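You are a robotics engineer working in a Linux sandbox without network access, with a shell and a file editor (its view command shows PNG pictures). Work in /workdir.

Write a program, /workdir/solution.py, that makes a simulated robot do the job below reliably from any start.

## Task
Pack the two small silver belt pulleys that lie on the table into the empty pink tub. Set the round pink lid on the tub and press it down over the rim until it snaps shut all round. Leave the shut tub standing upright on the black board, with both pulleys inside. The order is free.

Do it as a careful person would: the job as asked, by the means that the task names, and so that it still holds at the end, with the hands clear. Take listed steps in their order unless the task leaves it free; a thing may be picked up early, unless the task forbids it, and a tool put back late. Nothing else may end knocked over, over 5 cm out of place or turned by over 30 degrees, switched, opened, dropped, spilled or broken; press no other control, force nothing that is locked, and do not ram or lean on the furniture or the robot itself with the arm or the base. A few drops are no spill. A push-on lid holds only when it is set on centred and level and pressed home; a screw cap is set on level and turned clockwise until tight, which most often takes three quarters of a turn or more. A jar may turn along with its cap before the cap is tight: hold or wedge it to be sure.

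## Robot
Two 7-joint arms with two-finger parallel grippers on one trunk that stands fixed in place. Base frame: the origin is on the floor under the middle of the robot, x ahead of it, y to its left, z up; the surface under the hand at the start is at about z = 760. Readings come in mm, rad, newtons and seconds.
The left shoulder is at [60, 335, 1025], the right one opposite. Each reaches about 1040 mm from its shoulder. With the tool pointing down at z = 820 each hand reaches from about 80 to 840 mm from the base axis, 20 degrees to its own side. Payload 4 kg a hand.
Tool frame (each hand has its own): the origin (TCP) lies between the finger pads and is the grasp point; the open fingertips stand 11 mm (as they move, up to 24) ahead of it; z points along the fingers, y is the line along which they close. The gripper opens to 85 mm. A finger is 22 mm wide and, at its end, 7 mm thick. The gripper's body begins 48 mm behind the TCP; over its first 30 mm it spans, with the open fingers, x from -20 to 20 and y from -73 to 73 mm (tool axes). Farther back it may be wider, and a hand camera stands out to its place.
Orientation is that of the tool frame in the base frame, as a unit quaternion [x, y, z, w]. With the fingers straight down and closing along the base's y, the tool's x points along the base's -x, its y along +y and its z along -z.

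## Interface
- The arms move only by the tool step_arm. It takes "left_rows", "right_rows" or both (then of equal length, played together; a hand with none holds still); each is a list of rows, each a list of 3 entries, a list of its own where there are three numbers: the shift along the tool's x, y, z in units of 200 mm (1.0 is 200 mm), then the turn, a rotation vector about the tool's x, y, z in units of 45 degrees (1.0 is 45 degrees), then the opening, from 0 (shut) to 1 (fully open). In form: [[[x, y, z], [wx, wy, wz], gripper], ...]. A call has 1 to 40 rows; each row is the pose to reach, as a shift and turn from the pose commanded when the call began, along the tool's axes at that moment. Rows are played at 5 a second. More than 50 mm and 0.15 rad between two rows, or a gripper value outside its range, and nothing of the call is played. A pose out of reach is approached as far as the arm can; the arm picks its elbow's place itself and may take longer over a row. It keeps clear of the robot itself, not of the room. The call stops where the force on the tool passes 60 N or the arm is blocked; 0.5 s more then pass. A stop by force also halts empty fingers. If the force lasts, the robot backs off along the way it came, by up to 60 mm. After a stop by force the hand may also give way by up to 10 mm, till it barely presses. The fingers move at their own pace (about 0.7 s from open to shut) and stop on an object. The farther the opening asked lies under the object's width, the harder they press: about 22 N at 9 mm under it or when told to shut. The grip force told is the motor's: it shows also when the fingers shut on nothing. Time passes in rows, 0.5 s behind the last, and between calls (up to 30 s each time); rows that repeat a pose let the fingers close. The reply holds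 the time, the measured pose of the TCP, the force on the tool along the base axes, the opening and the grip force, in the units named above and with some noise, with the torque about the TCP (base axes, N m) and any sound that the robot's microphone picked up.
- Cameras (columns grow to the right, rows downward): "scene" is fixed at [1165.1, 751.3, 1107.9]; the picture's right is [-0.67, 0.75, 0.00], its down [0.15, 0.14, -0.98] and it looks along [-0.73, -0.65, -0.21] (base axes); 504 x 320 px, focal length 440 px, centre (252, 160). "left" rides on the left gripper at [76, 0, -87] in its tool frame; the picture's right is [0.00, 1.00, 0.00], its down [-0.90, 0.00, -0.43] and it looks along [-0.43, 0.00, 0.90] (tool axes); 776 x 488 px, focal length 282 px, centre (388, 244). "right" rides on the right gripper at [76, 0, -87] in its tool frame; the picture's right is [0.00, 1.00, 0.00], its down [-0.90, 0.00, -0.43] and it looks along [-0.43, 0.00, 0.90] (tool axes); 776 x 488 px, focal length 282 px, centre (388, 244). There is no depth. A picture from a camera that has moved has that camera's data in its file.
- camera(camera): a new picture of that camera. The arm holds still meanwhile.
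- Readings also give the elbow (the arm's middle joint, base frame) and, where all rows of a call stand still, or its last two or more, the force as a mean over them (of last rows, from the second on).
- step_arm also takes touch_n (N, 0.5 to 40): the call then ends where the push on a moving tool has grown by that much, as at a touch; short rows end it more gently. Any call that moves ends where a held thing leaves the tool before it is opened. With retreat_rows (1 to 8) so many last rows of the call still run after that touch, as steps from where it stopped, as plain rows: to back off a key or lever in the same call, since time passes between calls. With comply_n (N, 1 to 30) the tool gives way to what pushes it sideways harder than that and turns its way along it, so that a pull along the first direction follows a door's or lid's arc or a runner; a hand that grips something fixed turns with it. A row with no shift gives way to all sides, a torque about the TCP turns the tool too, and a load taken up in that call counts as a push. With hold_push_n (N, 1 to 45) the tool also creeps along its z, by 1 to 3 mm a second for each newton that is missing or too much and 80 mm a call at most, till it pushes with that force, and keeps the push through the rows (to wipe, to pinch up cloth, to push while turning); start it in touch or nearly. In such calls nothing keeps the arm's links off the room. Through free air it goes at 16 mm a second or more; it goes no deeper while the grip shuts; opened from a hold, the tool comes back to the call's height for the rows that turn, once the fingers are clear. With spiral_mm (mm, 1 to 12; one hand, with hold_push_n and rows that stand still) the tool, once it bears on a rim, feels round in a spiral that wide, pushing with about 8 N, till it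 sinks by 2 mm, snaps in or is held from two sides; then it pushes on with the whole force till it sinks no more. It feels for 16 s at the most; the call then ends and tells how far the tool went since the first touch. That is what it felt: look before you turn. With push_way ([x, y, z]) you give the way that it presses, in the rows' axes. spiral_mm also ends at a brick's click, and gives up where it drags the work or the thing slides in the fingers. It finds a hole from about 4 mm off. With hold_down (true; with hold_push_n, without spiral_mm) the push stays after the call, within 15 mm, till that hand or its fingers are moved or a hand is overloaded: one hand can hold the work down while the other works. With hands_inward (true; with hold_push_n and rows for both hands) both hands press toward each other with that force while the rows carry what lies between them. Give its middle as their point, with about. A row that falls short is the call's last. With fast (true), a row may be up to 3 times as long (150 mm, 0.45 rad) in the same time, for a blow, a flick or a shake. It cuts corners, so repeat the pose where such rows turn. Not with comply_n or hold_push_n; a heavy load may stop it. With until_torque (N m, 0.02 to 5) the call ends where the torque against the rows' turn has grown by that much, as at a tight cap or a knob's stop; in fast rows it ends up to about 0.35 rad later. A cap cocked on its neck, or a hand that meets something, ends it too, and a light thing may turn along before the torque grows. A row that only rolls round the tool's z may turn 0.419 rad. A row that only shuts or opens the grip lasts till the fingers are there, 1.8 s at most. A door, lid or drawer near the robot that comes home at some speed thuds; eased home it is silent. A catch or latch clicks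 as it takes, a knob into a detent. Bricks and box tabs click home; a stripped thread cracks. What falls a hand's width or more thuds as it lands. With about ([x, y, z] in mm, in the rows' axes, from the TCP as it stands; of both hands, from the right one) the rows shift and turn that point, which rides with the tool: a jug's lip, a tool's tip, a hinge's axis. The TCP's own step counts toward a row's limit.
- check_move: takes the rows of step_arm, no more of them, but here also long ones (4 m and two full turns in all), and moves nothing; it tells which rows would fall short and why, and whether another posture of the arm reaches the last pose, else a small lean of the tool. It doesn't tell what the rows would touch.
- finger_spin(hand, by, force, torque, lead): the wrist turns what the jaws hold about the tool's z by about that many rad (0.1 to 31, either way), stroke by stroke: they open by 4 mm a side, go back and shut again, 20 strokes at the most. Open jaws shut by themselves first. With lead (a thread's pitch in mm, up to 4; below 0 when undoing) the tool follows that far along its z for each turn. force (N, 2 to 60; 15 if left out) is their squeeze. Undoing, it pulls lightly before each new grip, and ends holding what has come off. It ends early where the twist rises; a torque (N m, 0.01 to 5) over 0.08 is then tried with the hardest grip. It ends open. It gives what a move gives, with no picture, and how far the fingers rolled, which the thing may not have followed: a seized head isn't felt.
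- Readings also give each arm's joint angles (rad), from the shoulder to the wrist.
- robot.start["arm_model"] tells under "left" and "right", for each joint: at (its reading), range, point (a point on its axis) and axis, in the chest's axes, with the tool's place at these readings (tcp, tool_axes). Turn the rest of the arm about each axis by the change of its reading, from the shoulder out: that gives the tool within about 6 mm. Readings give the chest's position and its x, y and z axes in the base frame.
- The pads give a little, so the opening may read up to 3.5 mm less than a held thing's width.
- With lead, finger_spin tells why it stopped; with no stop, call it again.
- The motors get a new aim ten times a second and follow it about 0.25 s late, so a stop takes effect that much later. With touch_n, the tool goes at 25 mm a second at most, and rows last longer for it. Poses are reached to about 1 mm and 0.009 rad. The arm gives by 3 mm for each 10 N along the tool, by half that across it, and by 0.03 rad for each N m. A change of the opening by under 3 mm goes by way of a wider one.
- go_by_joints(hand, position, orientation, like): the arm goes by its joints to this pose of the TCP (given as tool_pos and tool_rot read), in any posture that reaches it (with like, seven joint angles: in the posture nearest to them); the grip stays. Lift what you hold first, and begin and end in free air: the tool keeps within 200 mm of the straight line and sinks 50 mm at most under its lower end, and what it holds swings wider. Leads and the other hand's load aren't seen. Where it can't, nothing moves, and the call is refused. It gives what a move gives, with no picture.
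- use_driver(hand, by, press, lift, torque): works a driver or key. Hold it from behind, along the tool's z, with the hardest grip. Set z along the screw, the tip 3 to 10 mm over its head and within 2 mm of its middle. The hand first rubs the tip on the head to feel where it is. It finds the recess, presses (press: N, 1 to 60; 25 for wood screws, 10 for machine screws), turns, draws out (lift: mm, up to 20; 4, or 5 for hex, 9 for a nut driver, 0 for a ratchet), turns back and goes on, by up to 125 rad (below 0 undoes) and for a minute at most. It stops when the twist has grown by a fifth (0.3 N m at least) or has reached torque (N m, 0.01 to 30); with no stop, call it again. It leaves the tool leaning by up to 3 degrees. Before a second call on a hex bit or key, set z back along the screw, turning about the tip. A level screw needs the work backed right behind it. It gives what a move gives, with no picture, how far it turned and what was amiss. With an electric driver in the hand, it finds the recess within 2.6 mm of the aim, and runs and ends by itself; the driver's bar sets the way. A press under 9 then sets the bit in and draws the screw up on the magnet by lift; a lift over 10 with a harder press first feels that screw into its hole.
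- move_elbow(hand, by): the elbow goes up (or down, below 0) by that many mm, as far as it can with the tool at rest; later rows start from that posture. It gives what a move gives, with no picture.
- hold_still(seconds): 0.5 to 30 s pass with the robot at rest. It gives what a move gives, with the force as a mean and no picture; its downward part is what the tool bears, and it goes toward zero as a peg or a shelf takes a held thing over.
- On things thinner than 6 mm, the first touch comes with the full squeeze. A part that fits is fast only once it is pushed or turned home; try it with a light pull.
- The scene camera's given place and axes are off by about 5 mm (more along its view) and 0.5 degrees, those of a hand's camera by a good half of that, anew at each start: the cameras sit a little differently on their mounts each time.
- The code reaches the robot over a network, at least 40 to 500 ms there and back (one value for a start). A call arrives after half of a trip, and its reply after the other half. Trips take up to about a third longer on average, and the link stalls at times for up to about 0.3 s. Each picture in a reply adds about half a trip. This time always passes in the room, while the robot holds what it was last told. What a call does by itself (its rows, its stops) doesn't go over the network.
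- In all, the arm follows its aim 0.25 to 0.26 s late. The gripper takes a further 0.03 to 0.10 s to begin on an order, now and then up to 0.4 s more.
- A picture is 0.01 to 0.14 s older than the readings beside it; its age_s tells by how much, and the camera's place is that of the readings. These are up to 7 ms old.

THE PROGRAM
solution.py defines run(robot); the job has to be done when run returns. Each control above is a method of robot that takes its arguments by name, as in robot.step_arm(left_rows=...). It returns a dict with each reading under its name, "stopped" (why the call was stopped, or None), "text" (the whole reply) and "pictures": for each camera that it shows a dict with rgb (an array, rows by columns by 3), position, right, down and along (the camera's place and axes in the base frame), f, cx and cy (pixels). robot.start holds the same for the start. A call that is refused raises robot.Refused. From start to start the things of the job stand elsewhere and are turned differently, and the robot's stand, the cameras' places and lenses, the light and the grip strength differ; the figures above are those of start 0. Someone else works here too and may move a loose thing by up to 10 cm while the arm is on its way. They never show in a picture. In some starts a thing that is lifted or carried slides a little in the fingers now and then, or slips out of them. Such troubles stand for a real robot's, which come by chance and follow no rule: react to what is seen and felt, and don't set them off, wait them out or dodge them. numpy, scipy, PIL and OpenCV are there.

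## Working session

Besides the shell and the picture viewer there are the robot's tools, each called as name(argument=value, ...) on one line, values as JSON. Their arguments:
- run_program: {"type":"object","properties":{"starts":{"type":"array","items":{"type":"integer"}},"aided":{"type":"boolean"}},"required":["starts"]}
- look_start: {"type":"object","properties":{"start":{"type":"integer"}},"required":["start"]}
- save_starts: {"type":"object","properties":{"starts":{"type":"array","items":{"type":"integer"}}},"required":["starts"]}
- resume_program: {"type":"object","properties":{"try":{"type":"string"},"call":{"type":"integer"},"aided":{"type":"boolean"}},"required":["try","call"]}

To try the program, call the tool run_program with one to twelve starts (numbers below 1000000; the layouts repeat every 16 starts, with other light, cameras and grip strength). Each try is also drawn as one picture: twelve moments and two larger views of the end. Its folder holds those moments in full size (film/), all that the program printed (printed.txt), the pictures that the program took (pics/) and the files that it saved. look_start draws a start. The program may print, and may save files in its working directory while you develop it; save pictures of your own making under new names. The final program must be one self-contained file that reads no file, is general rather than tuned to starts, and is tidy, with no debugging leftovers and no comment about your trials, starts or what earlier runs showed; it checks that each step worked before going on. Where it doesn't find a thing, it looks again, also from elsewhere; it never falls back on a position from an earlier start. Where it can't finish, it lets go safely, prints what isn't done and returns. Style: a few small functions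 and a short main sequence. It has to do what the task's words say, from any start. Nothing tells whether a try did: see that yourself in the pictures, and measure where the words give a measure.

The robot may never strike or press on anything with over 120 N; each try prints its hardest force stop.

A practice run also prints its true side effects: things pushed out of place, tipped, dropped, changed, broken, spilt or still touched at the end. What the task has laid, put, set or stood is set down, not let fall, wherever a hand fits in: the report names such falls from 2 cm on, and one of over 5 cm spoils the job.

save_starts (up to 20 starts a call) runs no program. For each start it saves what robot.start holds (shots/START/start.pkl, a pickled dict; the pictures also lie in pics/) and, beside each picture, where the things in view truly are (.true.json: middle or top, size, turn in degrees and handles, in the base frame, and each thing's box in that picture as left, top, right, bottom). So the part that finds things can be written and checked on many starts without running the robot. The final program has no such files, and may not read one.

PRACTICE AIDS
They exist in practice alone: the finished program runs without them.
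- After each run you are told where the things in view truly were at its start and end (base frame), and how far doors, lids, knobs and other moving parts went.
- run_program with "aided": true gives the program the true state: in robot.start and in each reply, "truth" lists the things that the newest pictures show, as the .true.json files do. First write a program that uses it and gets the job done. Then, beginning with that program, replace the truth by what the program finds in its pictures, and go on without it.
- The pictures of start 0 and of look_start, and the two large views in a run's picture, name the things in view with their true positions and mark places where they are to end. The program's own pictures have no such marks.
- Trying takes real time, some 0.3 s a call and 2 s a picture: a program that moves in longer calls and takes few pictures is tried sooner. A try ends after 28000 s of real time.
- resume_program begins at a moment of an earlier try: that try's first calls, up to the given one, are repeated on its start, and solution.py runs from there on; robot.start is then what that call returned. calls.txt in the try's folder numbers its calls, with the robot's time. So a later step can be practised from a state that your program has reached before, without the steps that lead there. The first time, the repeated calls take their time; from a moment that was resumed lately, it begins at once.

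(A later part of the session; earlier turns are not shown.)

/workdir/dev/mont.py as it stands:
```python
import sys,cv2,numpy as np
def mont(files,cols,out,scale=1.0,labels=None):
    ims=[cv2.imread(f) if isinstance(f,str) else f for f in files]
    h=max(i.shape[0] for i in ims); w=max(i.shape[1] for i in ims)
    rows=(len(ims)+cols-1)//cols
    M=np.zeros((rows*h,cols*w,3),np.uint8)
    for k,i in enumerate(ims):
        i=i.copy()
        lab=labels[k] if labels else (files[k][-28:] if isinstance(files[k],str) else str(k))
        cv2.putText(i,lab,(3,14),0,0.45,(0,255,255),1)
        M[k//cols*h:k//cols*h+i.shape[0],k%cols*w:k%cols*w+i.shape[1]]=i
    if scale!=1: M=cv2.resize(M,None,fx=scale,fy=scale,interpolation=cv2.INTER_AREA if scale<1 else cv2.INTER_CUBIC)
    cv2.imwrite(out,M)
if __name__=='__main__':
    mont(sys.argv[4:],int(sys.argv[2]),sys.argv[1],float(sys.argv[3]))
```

View /workdir/dev/m1.png

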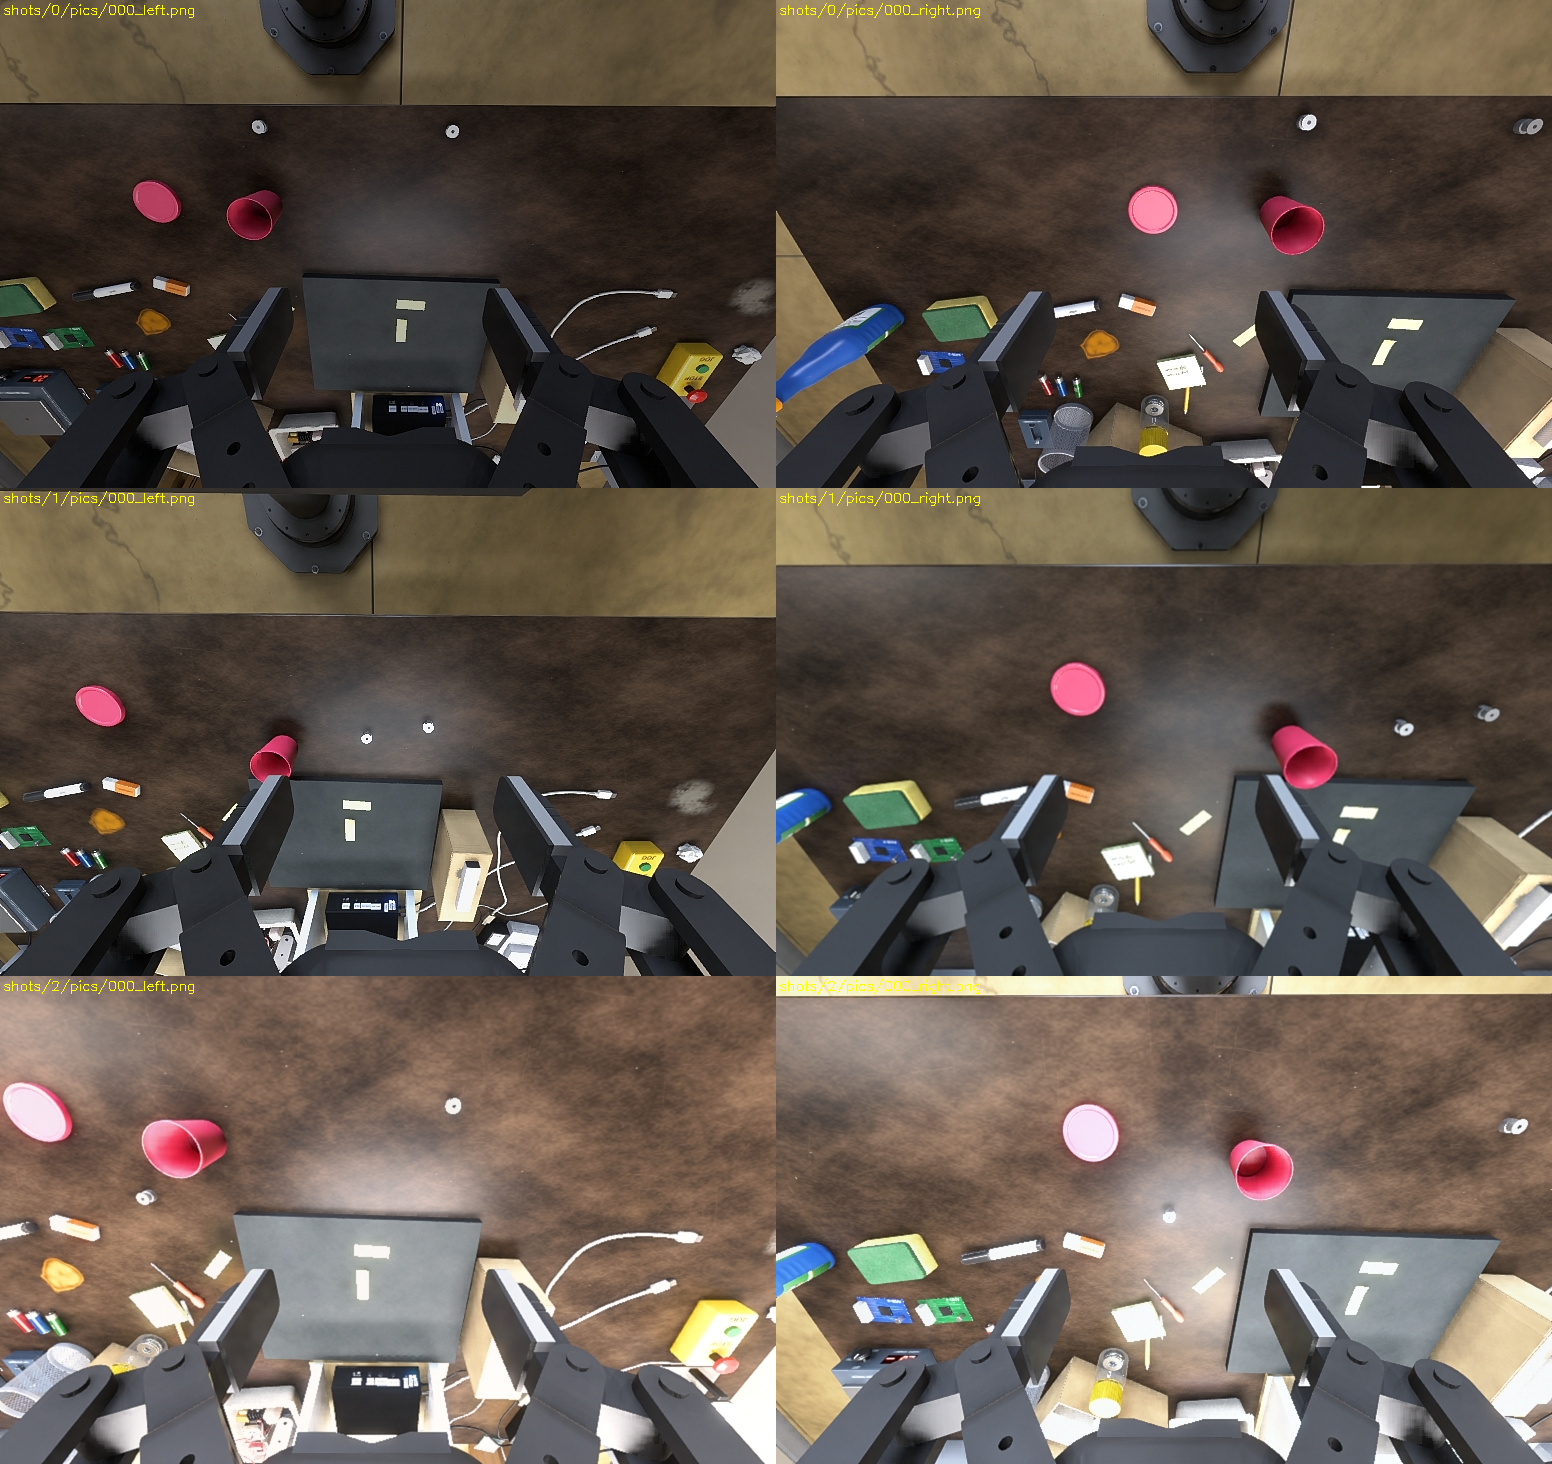

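View /workdir/dev/m2.png

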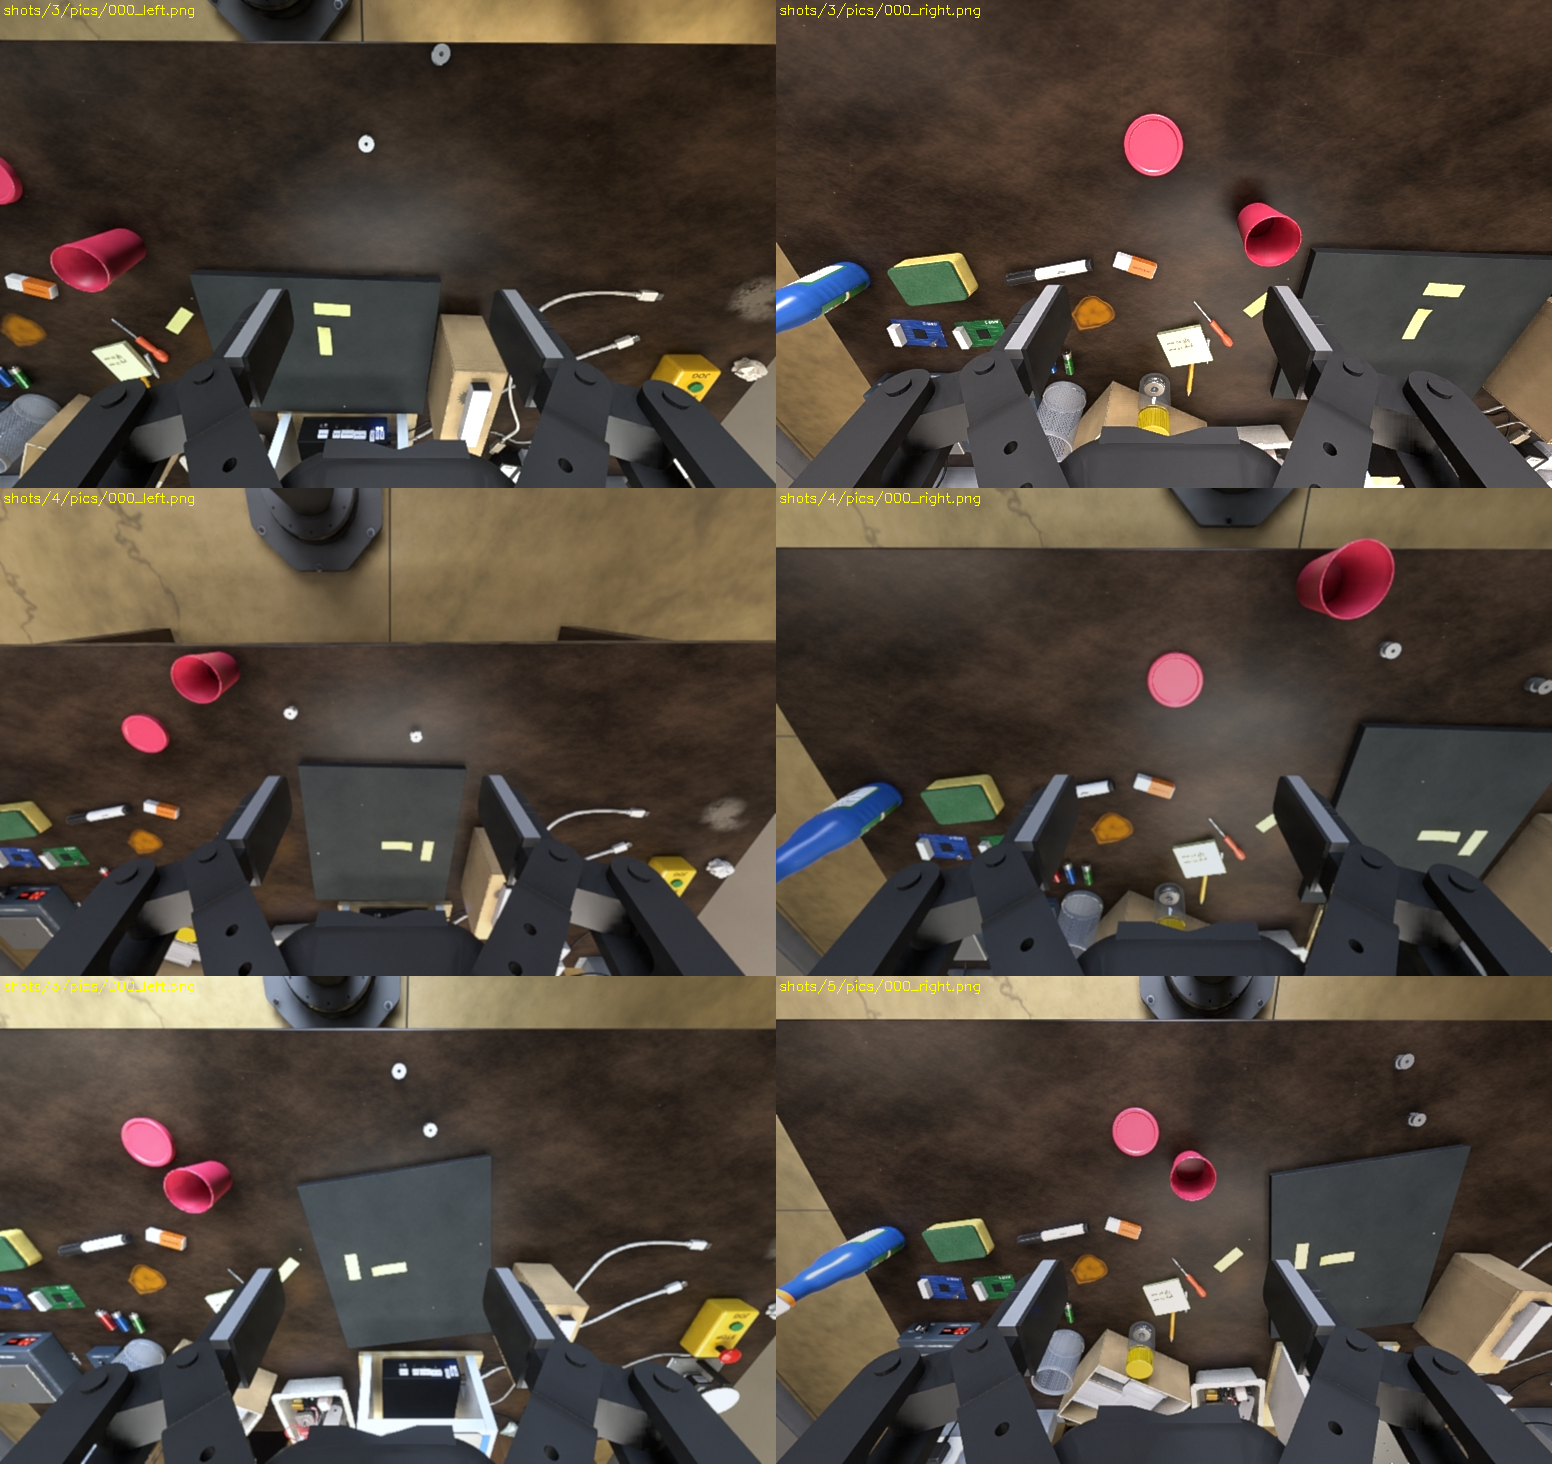

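View /workdir/dev/m3.png

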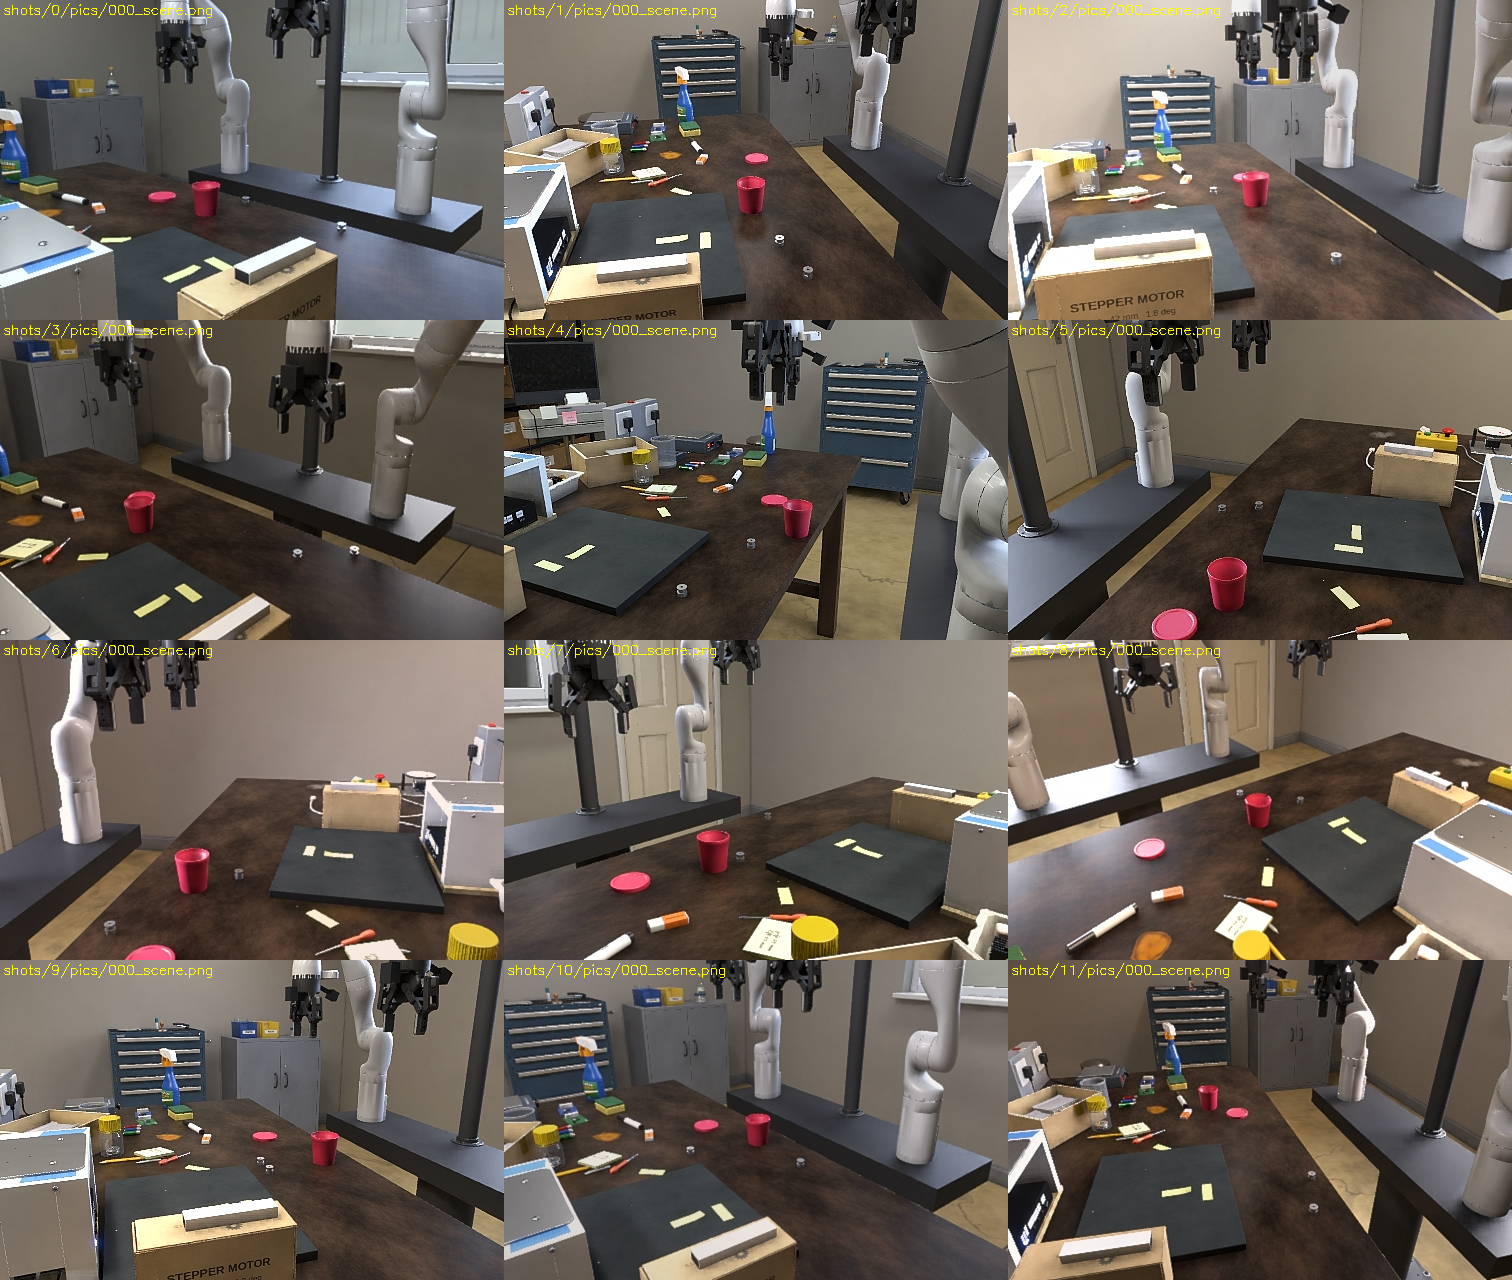

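```bash
cd /workdir; python3 dev/mont.py dev/m1.png 3 0.7 shots/{6,7,8,9,10,11,12,13,14}/pics/000_left.png
python3 dev/mont.py dev/m2.png 3 0.7 shots/{6,7,8,9,10,11,12,13,14}/pics/000_right.png
```

```text
(no output)
```

View /workdir/dev/m1.png

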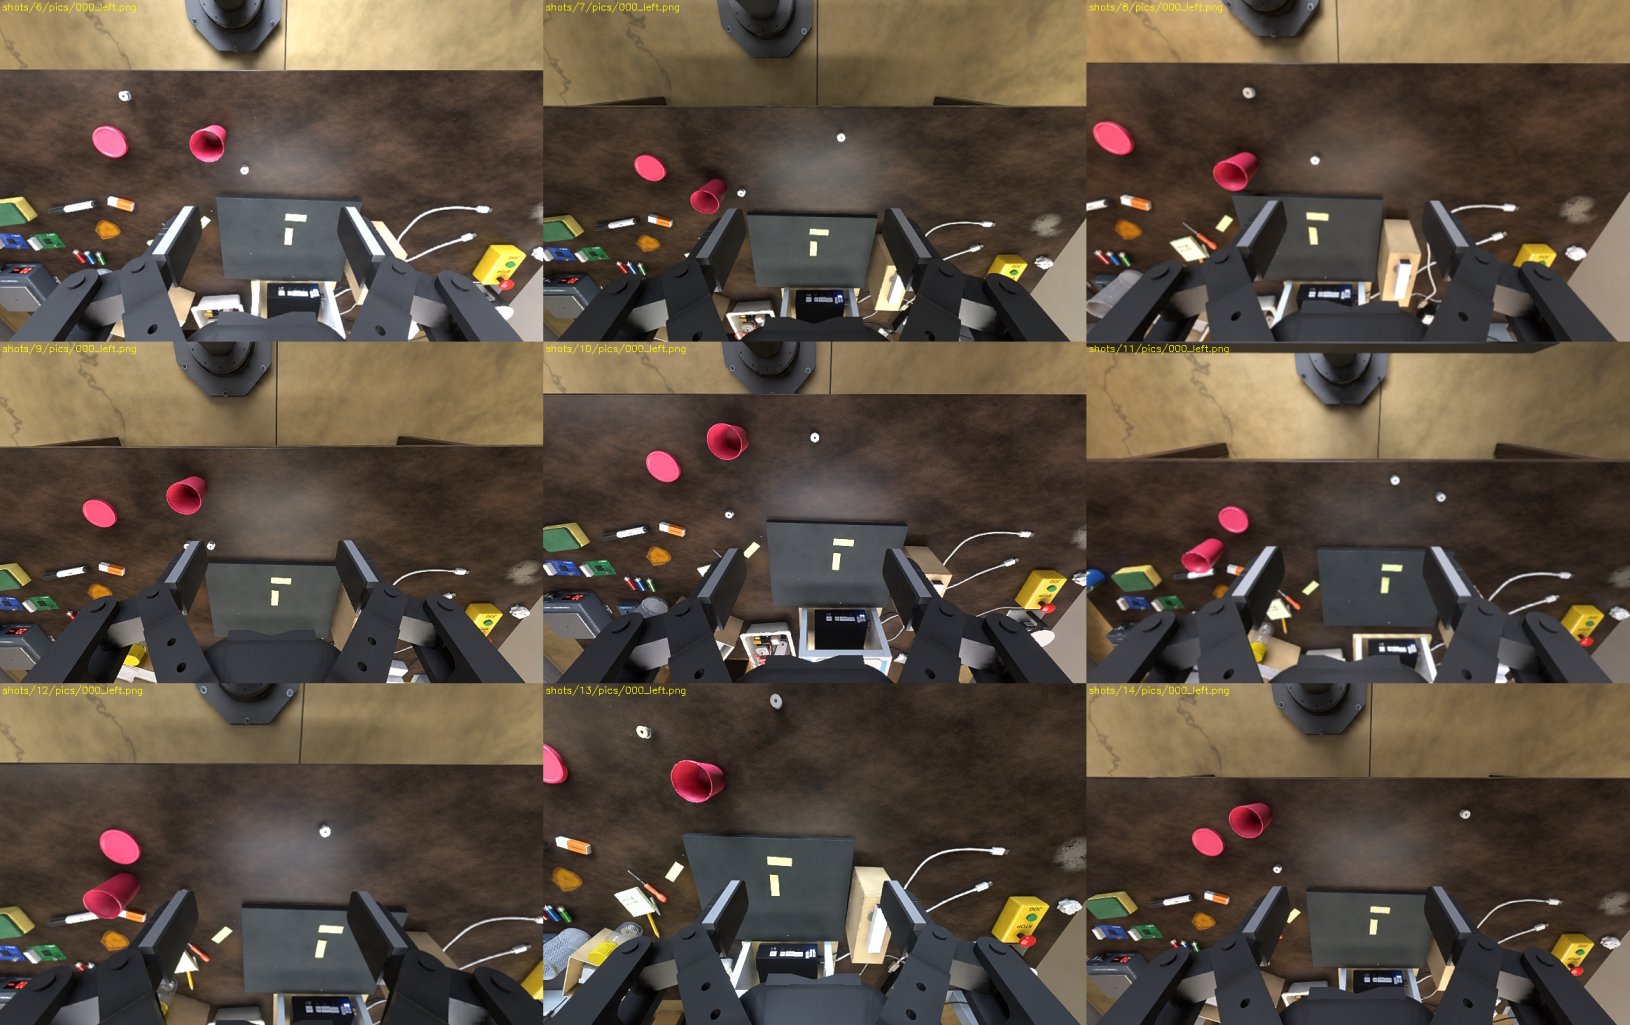

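View /workdir/dev/m2.png

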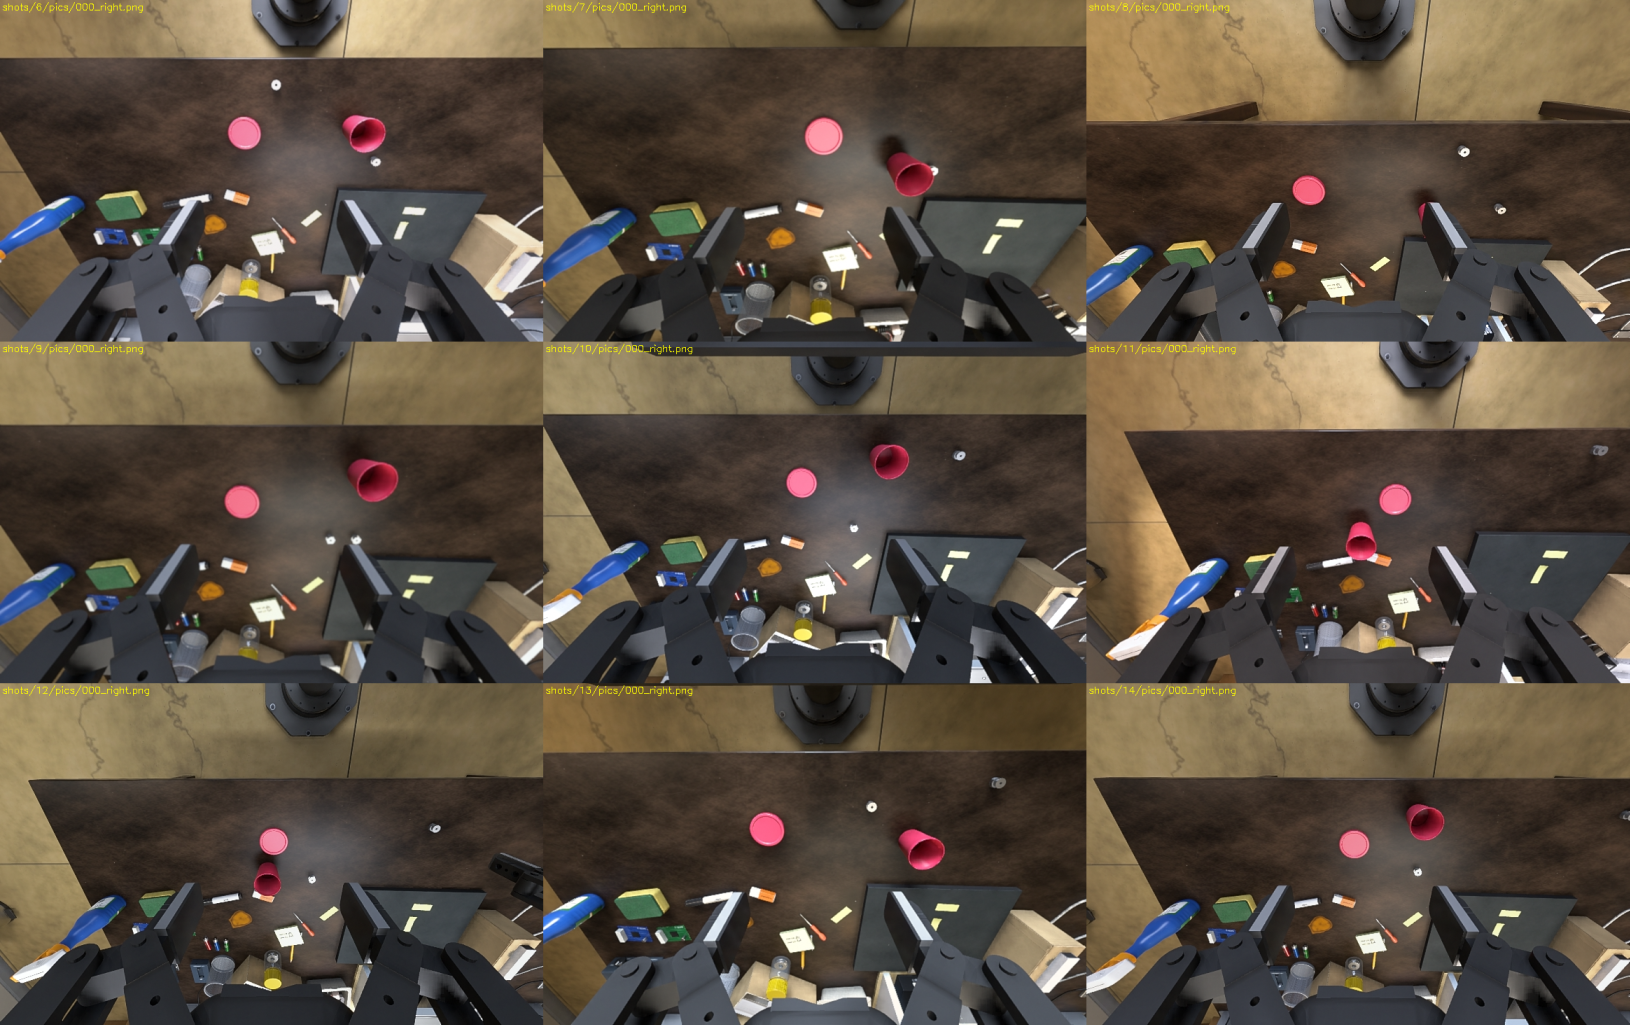

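```bash
cd /workdir; cat > dev/lib0.py <<'E'
import time
import numpy as np, cv2
from scipy.spatial.transform import Rotation as Rot

DOWN = Rot.from_quat([0, 1, 0, 0])
def down(yaw=0.0, pitch=0.0):
    return Rot.from_euler('z', yaw) * DOWN * Rot.from_euler('y', pitch)

class Arm:
    def __init__(s, robot, side):
        s.robot, s.side = robot, side
        s.read(robot.start); s.grip = min(1.0, s.width/85)
    def read(s, r):
        s.r = r
        s.pos = np.array(r[s.side+'_tool_pos']); s.rot = Rot.from_quat(r[s.side+'_tool_rot'])
        s.force = np.array(r[s.side+'_force']); s.width = r[s.side+'_gripper_width']
        s.torque = np.array(r[s.side+'_torque'])
        return r
    def step(s, rows, **k):
        r = s.read(s.robot.step_arm(**{s.side+'_rows': rows}, **k))
        print('  %s t=%.1f'%(s.side[0], r['time']), s.pos, np.round((s.rot*DOWN.inv()).as_euler('xyz',degrees=True),1), 'F', s.force, 'T', s.torque, 'w', s.width, r[s.side+'_gripper_force'], r['stopped'], {k:v for k,v in r.items() if 'sound' in k})
        return r
    def go(s, pos, rot=None, grip=None, step=35., hold=0, **k):
        rot = s.rot if rot is None else rot
        if grip is not None: s.grip = grip
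        d = s.rot.inv().apply(np.array(pos, float)-s.pos); w = (s.rot.inv()*rot).as_rotvec()
        n = int(max(1, np.ceil(np.linalg.norm(d)/step), np.ceil(np.linalg.norm(w)/0.13)))
        rows = [[list(d*t/200), list(w*t/(np.pi/4)), s.grip] for t in list(np.arange(1, n+1)/n)+[1]*hold]
        return s.step(rows, **k)
    def shift(s, d, step=10., hold=0, **k):
        return s.go(s.pos+np.array(d), step=step, hold=hold, **k)
    def fingers(s, g, n=1):
        s.grip = g
        return s.step([[[0,0,0],[0,0,0],g]]*n)
    def look(s):
        return s.robot.camera(camera=s.side)
def truth(r, name):
    t = r['truth']; t = t['things'] if isinstance(t, dict) else t
    return [o for o in t if o['name']==name]
E
cat > dev/e1.py <<'E'
def run(robot):
    L, R = Arm(robot,'left'), Arm(robot,'right')
    print(robot.start['truth'])
    lid = np.array(truth(robot.start,'pink tub lid')[0]['centre']); tub = np.array(truth(robot.start,'pink tub')[0]['centre'])
    pul = sorted([np.array(o['centre']) for o in truth(robot.start,'belt pulley')], key=lambda p:p[1])
    r = R.go(lid+[0,0,100], down()); print(r['text']); print(r.keys(), r['pictures'].keys())
    r = R.look(); print(r['text'])
    R.go(lid+[0,0,30], down())
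    R.go(lid+[0,0,130], down())
    R.go(tub+[0,0,130], down())
    R.go(tub+[0,0,70], down())
    R.go(tub+[50,0,70], down())
    R.go(tub+[-70,0,70], down())
    L.go(pul[1]+[0,0,100], down())
    L.go(pul[1]+[0,0,30], down())
    L.go(pul[1]+[0,0,60], down(), grip=18/85)
    L.go(pul[1]+[0,0,60], down(), grip=0)
    L.go(pul[1]+[0,0,60], down(), grip=1)
    L.go(pul[1]+[-15,0,50], down(np.pi/2, -0.6))
    L.look()
E
cat dev/lib0.py dev/e1.py > solution.py
```

```text
(no output)
```

run_program(starts=[0], aided=true)

```text
start 0: the program ran to its end; ended at 22 s after 15 calls; force stops 0; side effects: none; picture: runs/002_start0/film.png
truly, at the start (base frame, mm): belt pulley middle [361.0, 9.0, 768.0], turned 162.0 degrees; pink tub middle [486.0, -5.0, 796.0], turned -159.0 degrees; belt pulley middle [366.0, 298.0, 768.0], turned -169.0 degrees; black board middle [784.0, 223.0, 768.0], turned -92.0 degrees; pink tub lid middle [480.0, -190.0, 765.0], turned -90.0 degrees; eraser middle [650.0, -220.0, 766.0], turned -110.0 degrees; marker pen middle [660.0, -350.0, 769.0], turned -78.0 degrees
truly, at the end (base frame, mm): belt pulley middle [361.0, 9.0, 768.0], turned 162.0 degrees; pink tub middle [434.0, 24.0, 796.0], turned -154.0 degrees; belt pulley middle [366.0, 298.0, 768.0], turned -169.0 degrees; black board middle [784.0, 223.0, 768.0], turned -92.0 degrees; pink tub lid middle [480.0, -190.0, 765.0], turned -90.0 degrees; yellow sticky flag middle [724.0, -18.0, 760.0], turned 138.0 degrees; eraser middle [650.0, -220.0, 766.0], turned -110.0 degrees; yellow sticky flag middle [685.0, 248.0, 777.0], turned 85.0 degrees; yellow sticky flag middle [749.0, 231.0, 779.0], turned 178.0 degrees; marker pen middle [660.0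, -350.0, 769.0], turned -78.0 degrees
ft_tool_pos: [413.0, 201.6, 1137.4]
left_tool_rot: [0.0, 1.0, -0.001, 0.001]
left_force: [0.0, 0.1, -0.3]
left_torque: [-0.01, 0.01, -0.02]
left_gripper_width: 85.4
left_gripper_force: 0.1
left_joint angles: [0.005, 0.169, -0.421, 1.396, 0.068, 1.59, 2.724]
left_elbow: [128.5, 336.5, 1440.5]
right_tool_pos: [480.7, -188.6, 864.3]
right_tool_rot: [0.0, 1.0, 0.0, -0.001]
right_force: [0.1, 0.2, 0.2]
right_torque: [-0.02, -0.01, 0.02]
right_gripper_width: 85.4
right_gripper_force: 0.0
right_joint angles: [-0.11, 0.634, -0.654, 1.77, 0.475, 0.904, 2.388]
right_elbow: [303.2, -366.6, 1366.4]
right joints allow a turn about the tool's z of: [6.283, -1.222]
chest position: [-0.1, -0.0, 1024.8]
chest axes: [[1.0, 0.0, 0.0], [0.0, 1.0, 0.0], [0.0, 0.0, 1.0]]
dict_keys(['stopped', 'text', 'time', 'left_tool_pos', 'left_tool_rot', 'left_force', 'left_torque', 'left_gripper_width', 'left_gripper_force', 'left_joint angles', 'left_elbow', 'right_tool_pos', 'right_tool_rot', 'right_force', 'right_torque', 'right_gripper_width', 'right_gripper_force', 'right_joint angles', 'right_elbow', "right joints allow a turn about the tool's z of", 'chest position', 'chest axes', 'truth', 'pictures']) dict_keys([])
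taken
  r t=3.5 [ 479.2 -190.9  796. ] [0.  0.1 0. ] F [ 0.2 -0.1  0.3] T [ 0.04  0.03 -0.01] w 85.4 0.1 None {}
  r t=4.9 [ 480.6 -189.4  895.2] [ 0.1 -0.2 -0.1] F [ 0.7  0.2 -0.6] T [0.   0.06 0.  ] w 85.4 0.0 None {}
  r t=6.8 [485.5  -6.2 925.4] [-0.2 -0.1 -0.1] F [-0.1 -0.3 -0.9] T [ 0.03 -0.01 -0.01] w 85.4 0.1 None {}
  r t=7.9 [484.9  -4.6 865.9] [0.2 0.3 0.3] F [-0.1  0.5  0.2] T [-0.03 -0.03  0.  ] w 85.4 0.0 None {}
  r t=9.1 [536.5  -5.5 865.7] [-0.1  0.1 -0.1] F [ 0.  -0.3 -0.2] T [-0.04  0.02  0.01] w 85.4 0.1 None {}
  r t=10.6 [416.3  -4.8 865.4] [-0.1 -0.5 -0.1] F [-0.6  0.3  0. ] T [-0.02  0.01 -0.02] w 85.4 0.1 None {}
  l t=13.2 [366.5 298.  867.1] [-0.1  0.   0. ] F [-0.2  0.3  0.4] T [-0.01 -0.09 -0.03] w 85.4 0.0 None {}
  l t=14.4 [365.9 297.1 798.6] [-0.1  0.   0. ] F [ 0.8 -0.2 -0.4] T [-0.04  0.   -0.02] w 85.4 0.0 None {}
  l t=15.8 [366.3 298.1 827.7] [ 0.5  0.  -0.1] F [-0.1 -0.1 -0.1] T [ 0.    0.   -0.02] w 18.4 0.1 None {}
  l t=17.2 [365.7 298.8 828.1] [-0.3 -0.  -0.1] F [ 0.4 -0.1 -0.1] T [0.02 0.   0.01] w 0.0 16.2 None {}
  l t=18.6 [365.8 297.9 828.1] [ 0.3 -0.   0.3] F [-0.2  0.7  0.3] T [ 0.04  0.   -0.02] w 85.0 0.2 None {}
  l t=22.0 [350.8 297.8 818.3] [ -0.1 -33.9  89.9] F [0.  0.3 0.8] T [ 0.06 -0.04 -0.04] w 85.0 0.0 None {}
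```

```bash
cd /workdir; ls runs/002_start0 runs/002_start0/*/; cat runs/002_start0/calls.txt | cut -c1-200; cat > dev/e1.py <<'E'
def run(robot):
    L, R = Arm(robot,'left'), Arm(robot,'right')
    lid = np.array(truth(robot.start,'pink tub lid')[0]['centre']); tub = np.array(truth(robot.start,'pink tub')[0]['centre'])
    pul = sorted([np.array(o['centre']) for o in truth(robot.start,'belt pulley')], key=lambda p:p[1])
    R.go(lid+[0,0,100], down()); r = R.look(); print(truth(r,'pink tub'))
    R.go(lid+[0,0,30], down()); R.look()
    R.go(lid+[0,0,130], down()); r = R.look(); print(truth(r,'pink tub'))
    R.go(tub+[0,0,130], down()); r = R.look(); print(truth(r,'pink tub'))
    tub = np.array(truth(r,'pink tub')[0]['centre'])
    R.go(tub+[0,0,70], down()); R.look()
    R.go(tub+[50,0,70], down()); R.look()
    R.go(tub+[-70,0,70], down()); R.look()
    R.go(tub+[-120,0,0], down(0,-0.4)); R.look()
    L.go(pul[1]+[0,0,100], down()); L.look()
    L.go(pul[1]+[0,0,30], down()); L.look()
    L.go(pul[1]+[0,0,60], down(), grip=18/85); L.look()
    L.go(pul[1]+[0,0,60], down(), grip=0); L.look()
    L.go(pul[1]+[0,0,60], down(), grip=1)
    L.go(pul[1]+[0,-15,30], down(np.pi/2, 0.6))
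    L.look()
E
cat dev/lib0.py dev/e1.py > solution.py
```

```text
runs/002_start0:
calls.txt
film
film.png
pics
printed.txt
solution.py

runs/002_start0/film/:
00_0s.png
01_0s.png
02_7s.png
03_7s.png
04_7s.png
05_13s.png
06_13s.png
07_19s.png
08_19s.png
09_19s.png
10_22s.png
11_22s.png

runs/002_start0/pics/:
000_left.json
000_left.png
000_right.json
000_right.png
000_scene.json
000_scene.png
002_right.json
002_right.png
018_left.json
018_left.png
1 2.1 s step_arm
2 2.3 s camera
3 3.5 s step_arm
4 4.9 s step_arm
5 6.8 s step_arm
6 7.9 s step_arm
7 9.1 s step_arm
8 10.6 s step_arm
9 13.2 s step_arm
10 14.4 s step_arm
11 15.8 s step_arm
12 17.2 s step_arm
13 18.6 s step_arm
14 22.0 s step_arm
15 22.2 s camera
```

run_program(starts=[0], aided=true)

```text
start 0: the program ran to its end; ended at 27 s after 27 calls; force stops 0; side effects: none; picture: runs/003_start0/film.png
truly, at the start (base frame, mm): belt pulley middle [361.0, 9.0, 768.0], turned 162.0 degrees; pink tub middle [486.0, -5.0, 796.0], turned -159.0 degrees; belt pulley middle [366.0, 298.0, 768.0], turned -169.0 degrees; black board middle [784.0, 223.0, 768.0], turned -92.0 degrees; pink tub lid middle [480.0, -190.0, 765.0], turned -90.0 degrees; eraser middle [650.0, -220.0, 766.0], turned -110.0 degrees; marker pen middle [660.0, -350.0, 769.0], turned -78.0 degrees
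truly, at the end (base frame, mm): belt pulley middle [361.0, 9.0, 768.0], turned 162.0 degrees; pink tub middle [486.0, -5.0, 796.0], turned -159.0 degrees; belt pulley middle [366.0, 298.0, 768.0], turned -169.0 degrees; black board middle [784.0, 223.0, 768.0], turned -92.0 degrees; pink tub lid middle [480.0, -190.0, 765.0], turned -90.0 degrees; yellow sticky flag middle [685.0, 248.0, 777.0], turned 85.0 degrees; eraser middle [650.0, -220.0, 766.0], turned -110.0 degrees; yellow sticky flag middle [724.0, -18.0, 760.0], turned 138.0 degrees; yellow sticky flag middle [749.0, 231.0, 779.0], turned 178.0 degrees; small screwdriver middle [763.0, -94.0, 767.0], turned -53.0 degrees
  r t=2.1 [ 480.7 -188.4  864.7] [0.  0.1 0. ] F [0.  0.3 0.1] T [-0.03 -0.01  0.02] w 85.4 0.0 None {}
[{'name': 'pink tub', 'centre': [486.0, -5.0, 796.0], 'size': [66.0, 66.0, 72.0], 'yaw': -159.0, 'tilt': 0, 'foot_top_z': [760.0, 832.0]}]
  r t=3.5 [ 479.7 -191.2  795.6] [0.  0.1 0. ] F [ 0.3 -0.3  0.2] T [ 0.06  0.04 -0.01] w 85.4 0.1 None {}
  r t=5.2 [ 480.5 -189.1  894.8] [ 0.1 -0.2 -0.1] F [ 0.2  1.  -0.9] T [-0.01  0.04 -0.01] w 85.4 0.0 None {}
[{'name': 'pink tub', 'centre': [486.0, -5.0, 796.0], 'size': [66.0, 66.0, 72.0], 'yaw': -159.0, 'tilt': 0, 'foot_top_z': [760.0, 832.0]}]
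  r t=7.4 [484.4  -6.2 925.6] [-0.2 -0.2 -0.1] F [ 0.1  0.  -0.1] T [ 0.01  0.03 -0.01] w 85.4 0.1 None {}
[{'name': 'pink tub', 'centre': [486.0, -5.0, 796.0], 'size': [66.0, 66.0, 72.0], 'yaw': -159.0, 'tilt': 0, 'foot_top_z': [760.0, 832.0]}]
  r t=8.8 [485.8  -4.9 866.6] [0.2 0.5 0.3] F [-0.5  0.4  0.3] T [-0.07 -0.03  0.  ] w 85.4 0.1 None {}
  r t=10.3 [536.1  -5.3 865.4] [-0.2 -0.2 -0.1] F [-0.2  0.  -0.8] T [-0.02 -0.06 -0.01] w 85.4 0.1 None {}
  r t=12.2 [415.9  -4.9 865.6] [ 0.1 -0.2 -0.2] F [-0.2 -0.5  0.5] T [0.05 0.01 0.  ] w 85.4 0.1 None {}
  r t=14.3 [366.4  -4.9 796.6] [ -0.  -22.6   0.2] F [-0.1 -0.1 -0.1] T [ 0.    0.   -0.02] w 85.4 0.0 None {}
  l t=17.1 [365.6 298.4 866.7] [-0.2  0.   0. ] F [-0.1  0.2 -0.2] T [-0.03 -0.01  0.02] w 85.4 0.0 None {}
  l t=18.6 [366.5 297.8 798.6] [0.3 0.3 0. ] F [ 1.   0.  -0.4] T [-0.04  0.04  0.01] w 85.4 0.1 None {}
  l t=20.3 [366.  299.6 828.4] [ 0.  -0.5  0. ] F [-0.3  0.8 -0.6] T [0.01 0.02 0.01] w 18.6 0.0 None {}
  l t=21.6 [365.8 297.3 828.3] [ 0.1  0.3 -0.1] F [ 0.  -0.3 -0.4] T [ 0.02 -0.04  0.  ] w 0.0 16.3 None {}
  l t=23.3 [366.3 297.7 828.1] [-0.2  0.1 -0. ] F [-0.2  0.7  0.2] T [-0.05  0.02 -0.01] w 84.7 0.0 None {}
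  l t=26.6 [366.2 283.  798.4] [-0.2 34.5 89.8] F [-0.7  0.3 -0.5] T [0.05 0.   0.02] w 84.7 0.1 None {}
```

```bash
cd /workdir; ls runs/003_start0/pics/; cd runs/003_start0/pics; f=($(ls 0*_right.png | grep -v 000_)); g=($(ls 0*_left.png | grep -v 000_)); python3 ../../../dev/mont.py ../../../dev/m1.png 2 1 ${f[1]} ${f[3]} ${f[4]} ${f[5]} ${f[6]} ${f[7]};  python3 ../../../dev/mont.py ../../../dev/m2.png 2 1 ${g[0]} ${g[1]} ${g[2]} ${g[4]}
```

```text
000_left.json
000_left.png
000_right.json
000_right.png
000_scene.json
000_scene.png
002_right.json
002_right.png
004_right.json
004_right.png
007_right.json
007_right.png
009_right.json
009_right.png
011_right.json
011_right.png
014_right.json
014_right.png
016_right.json
016_right.png
018_right.json
018_right.png
021_left.json
021_left.png
023_left.json
023_left.png
025_left.json
025_left.png
027_left.json
027_left.png
031_left.json
031_left.png
```

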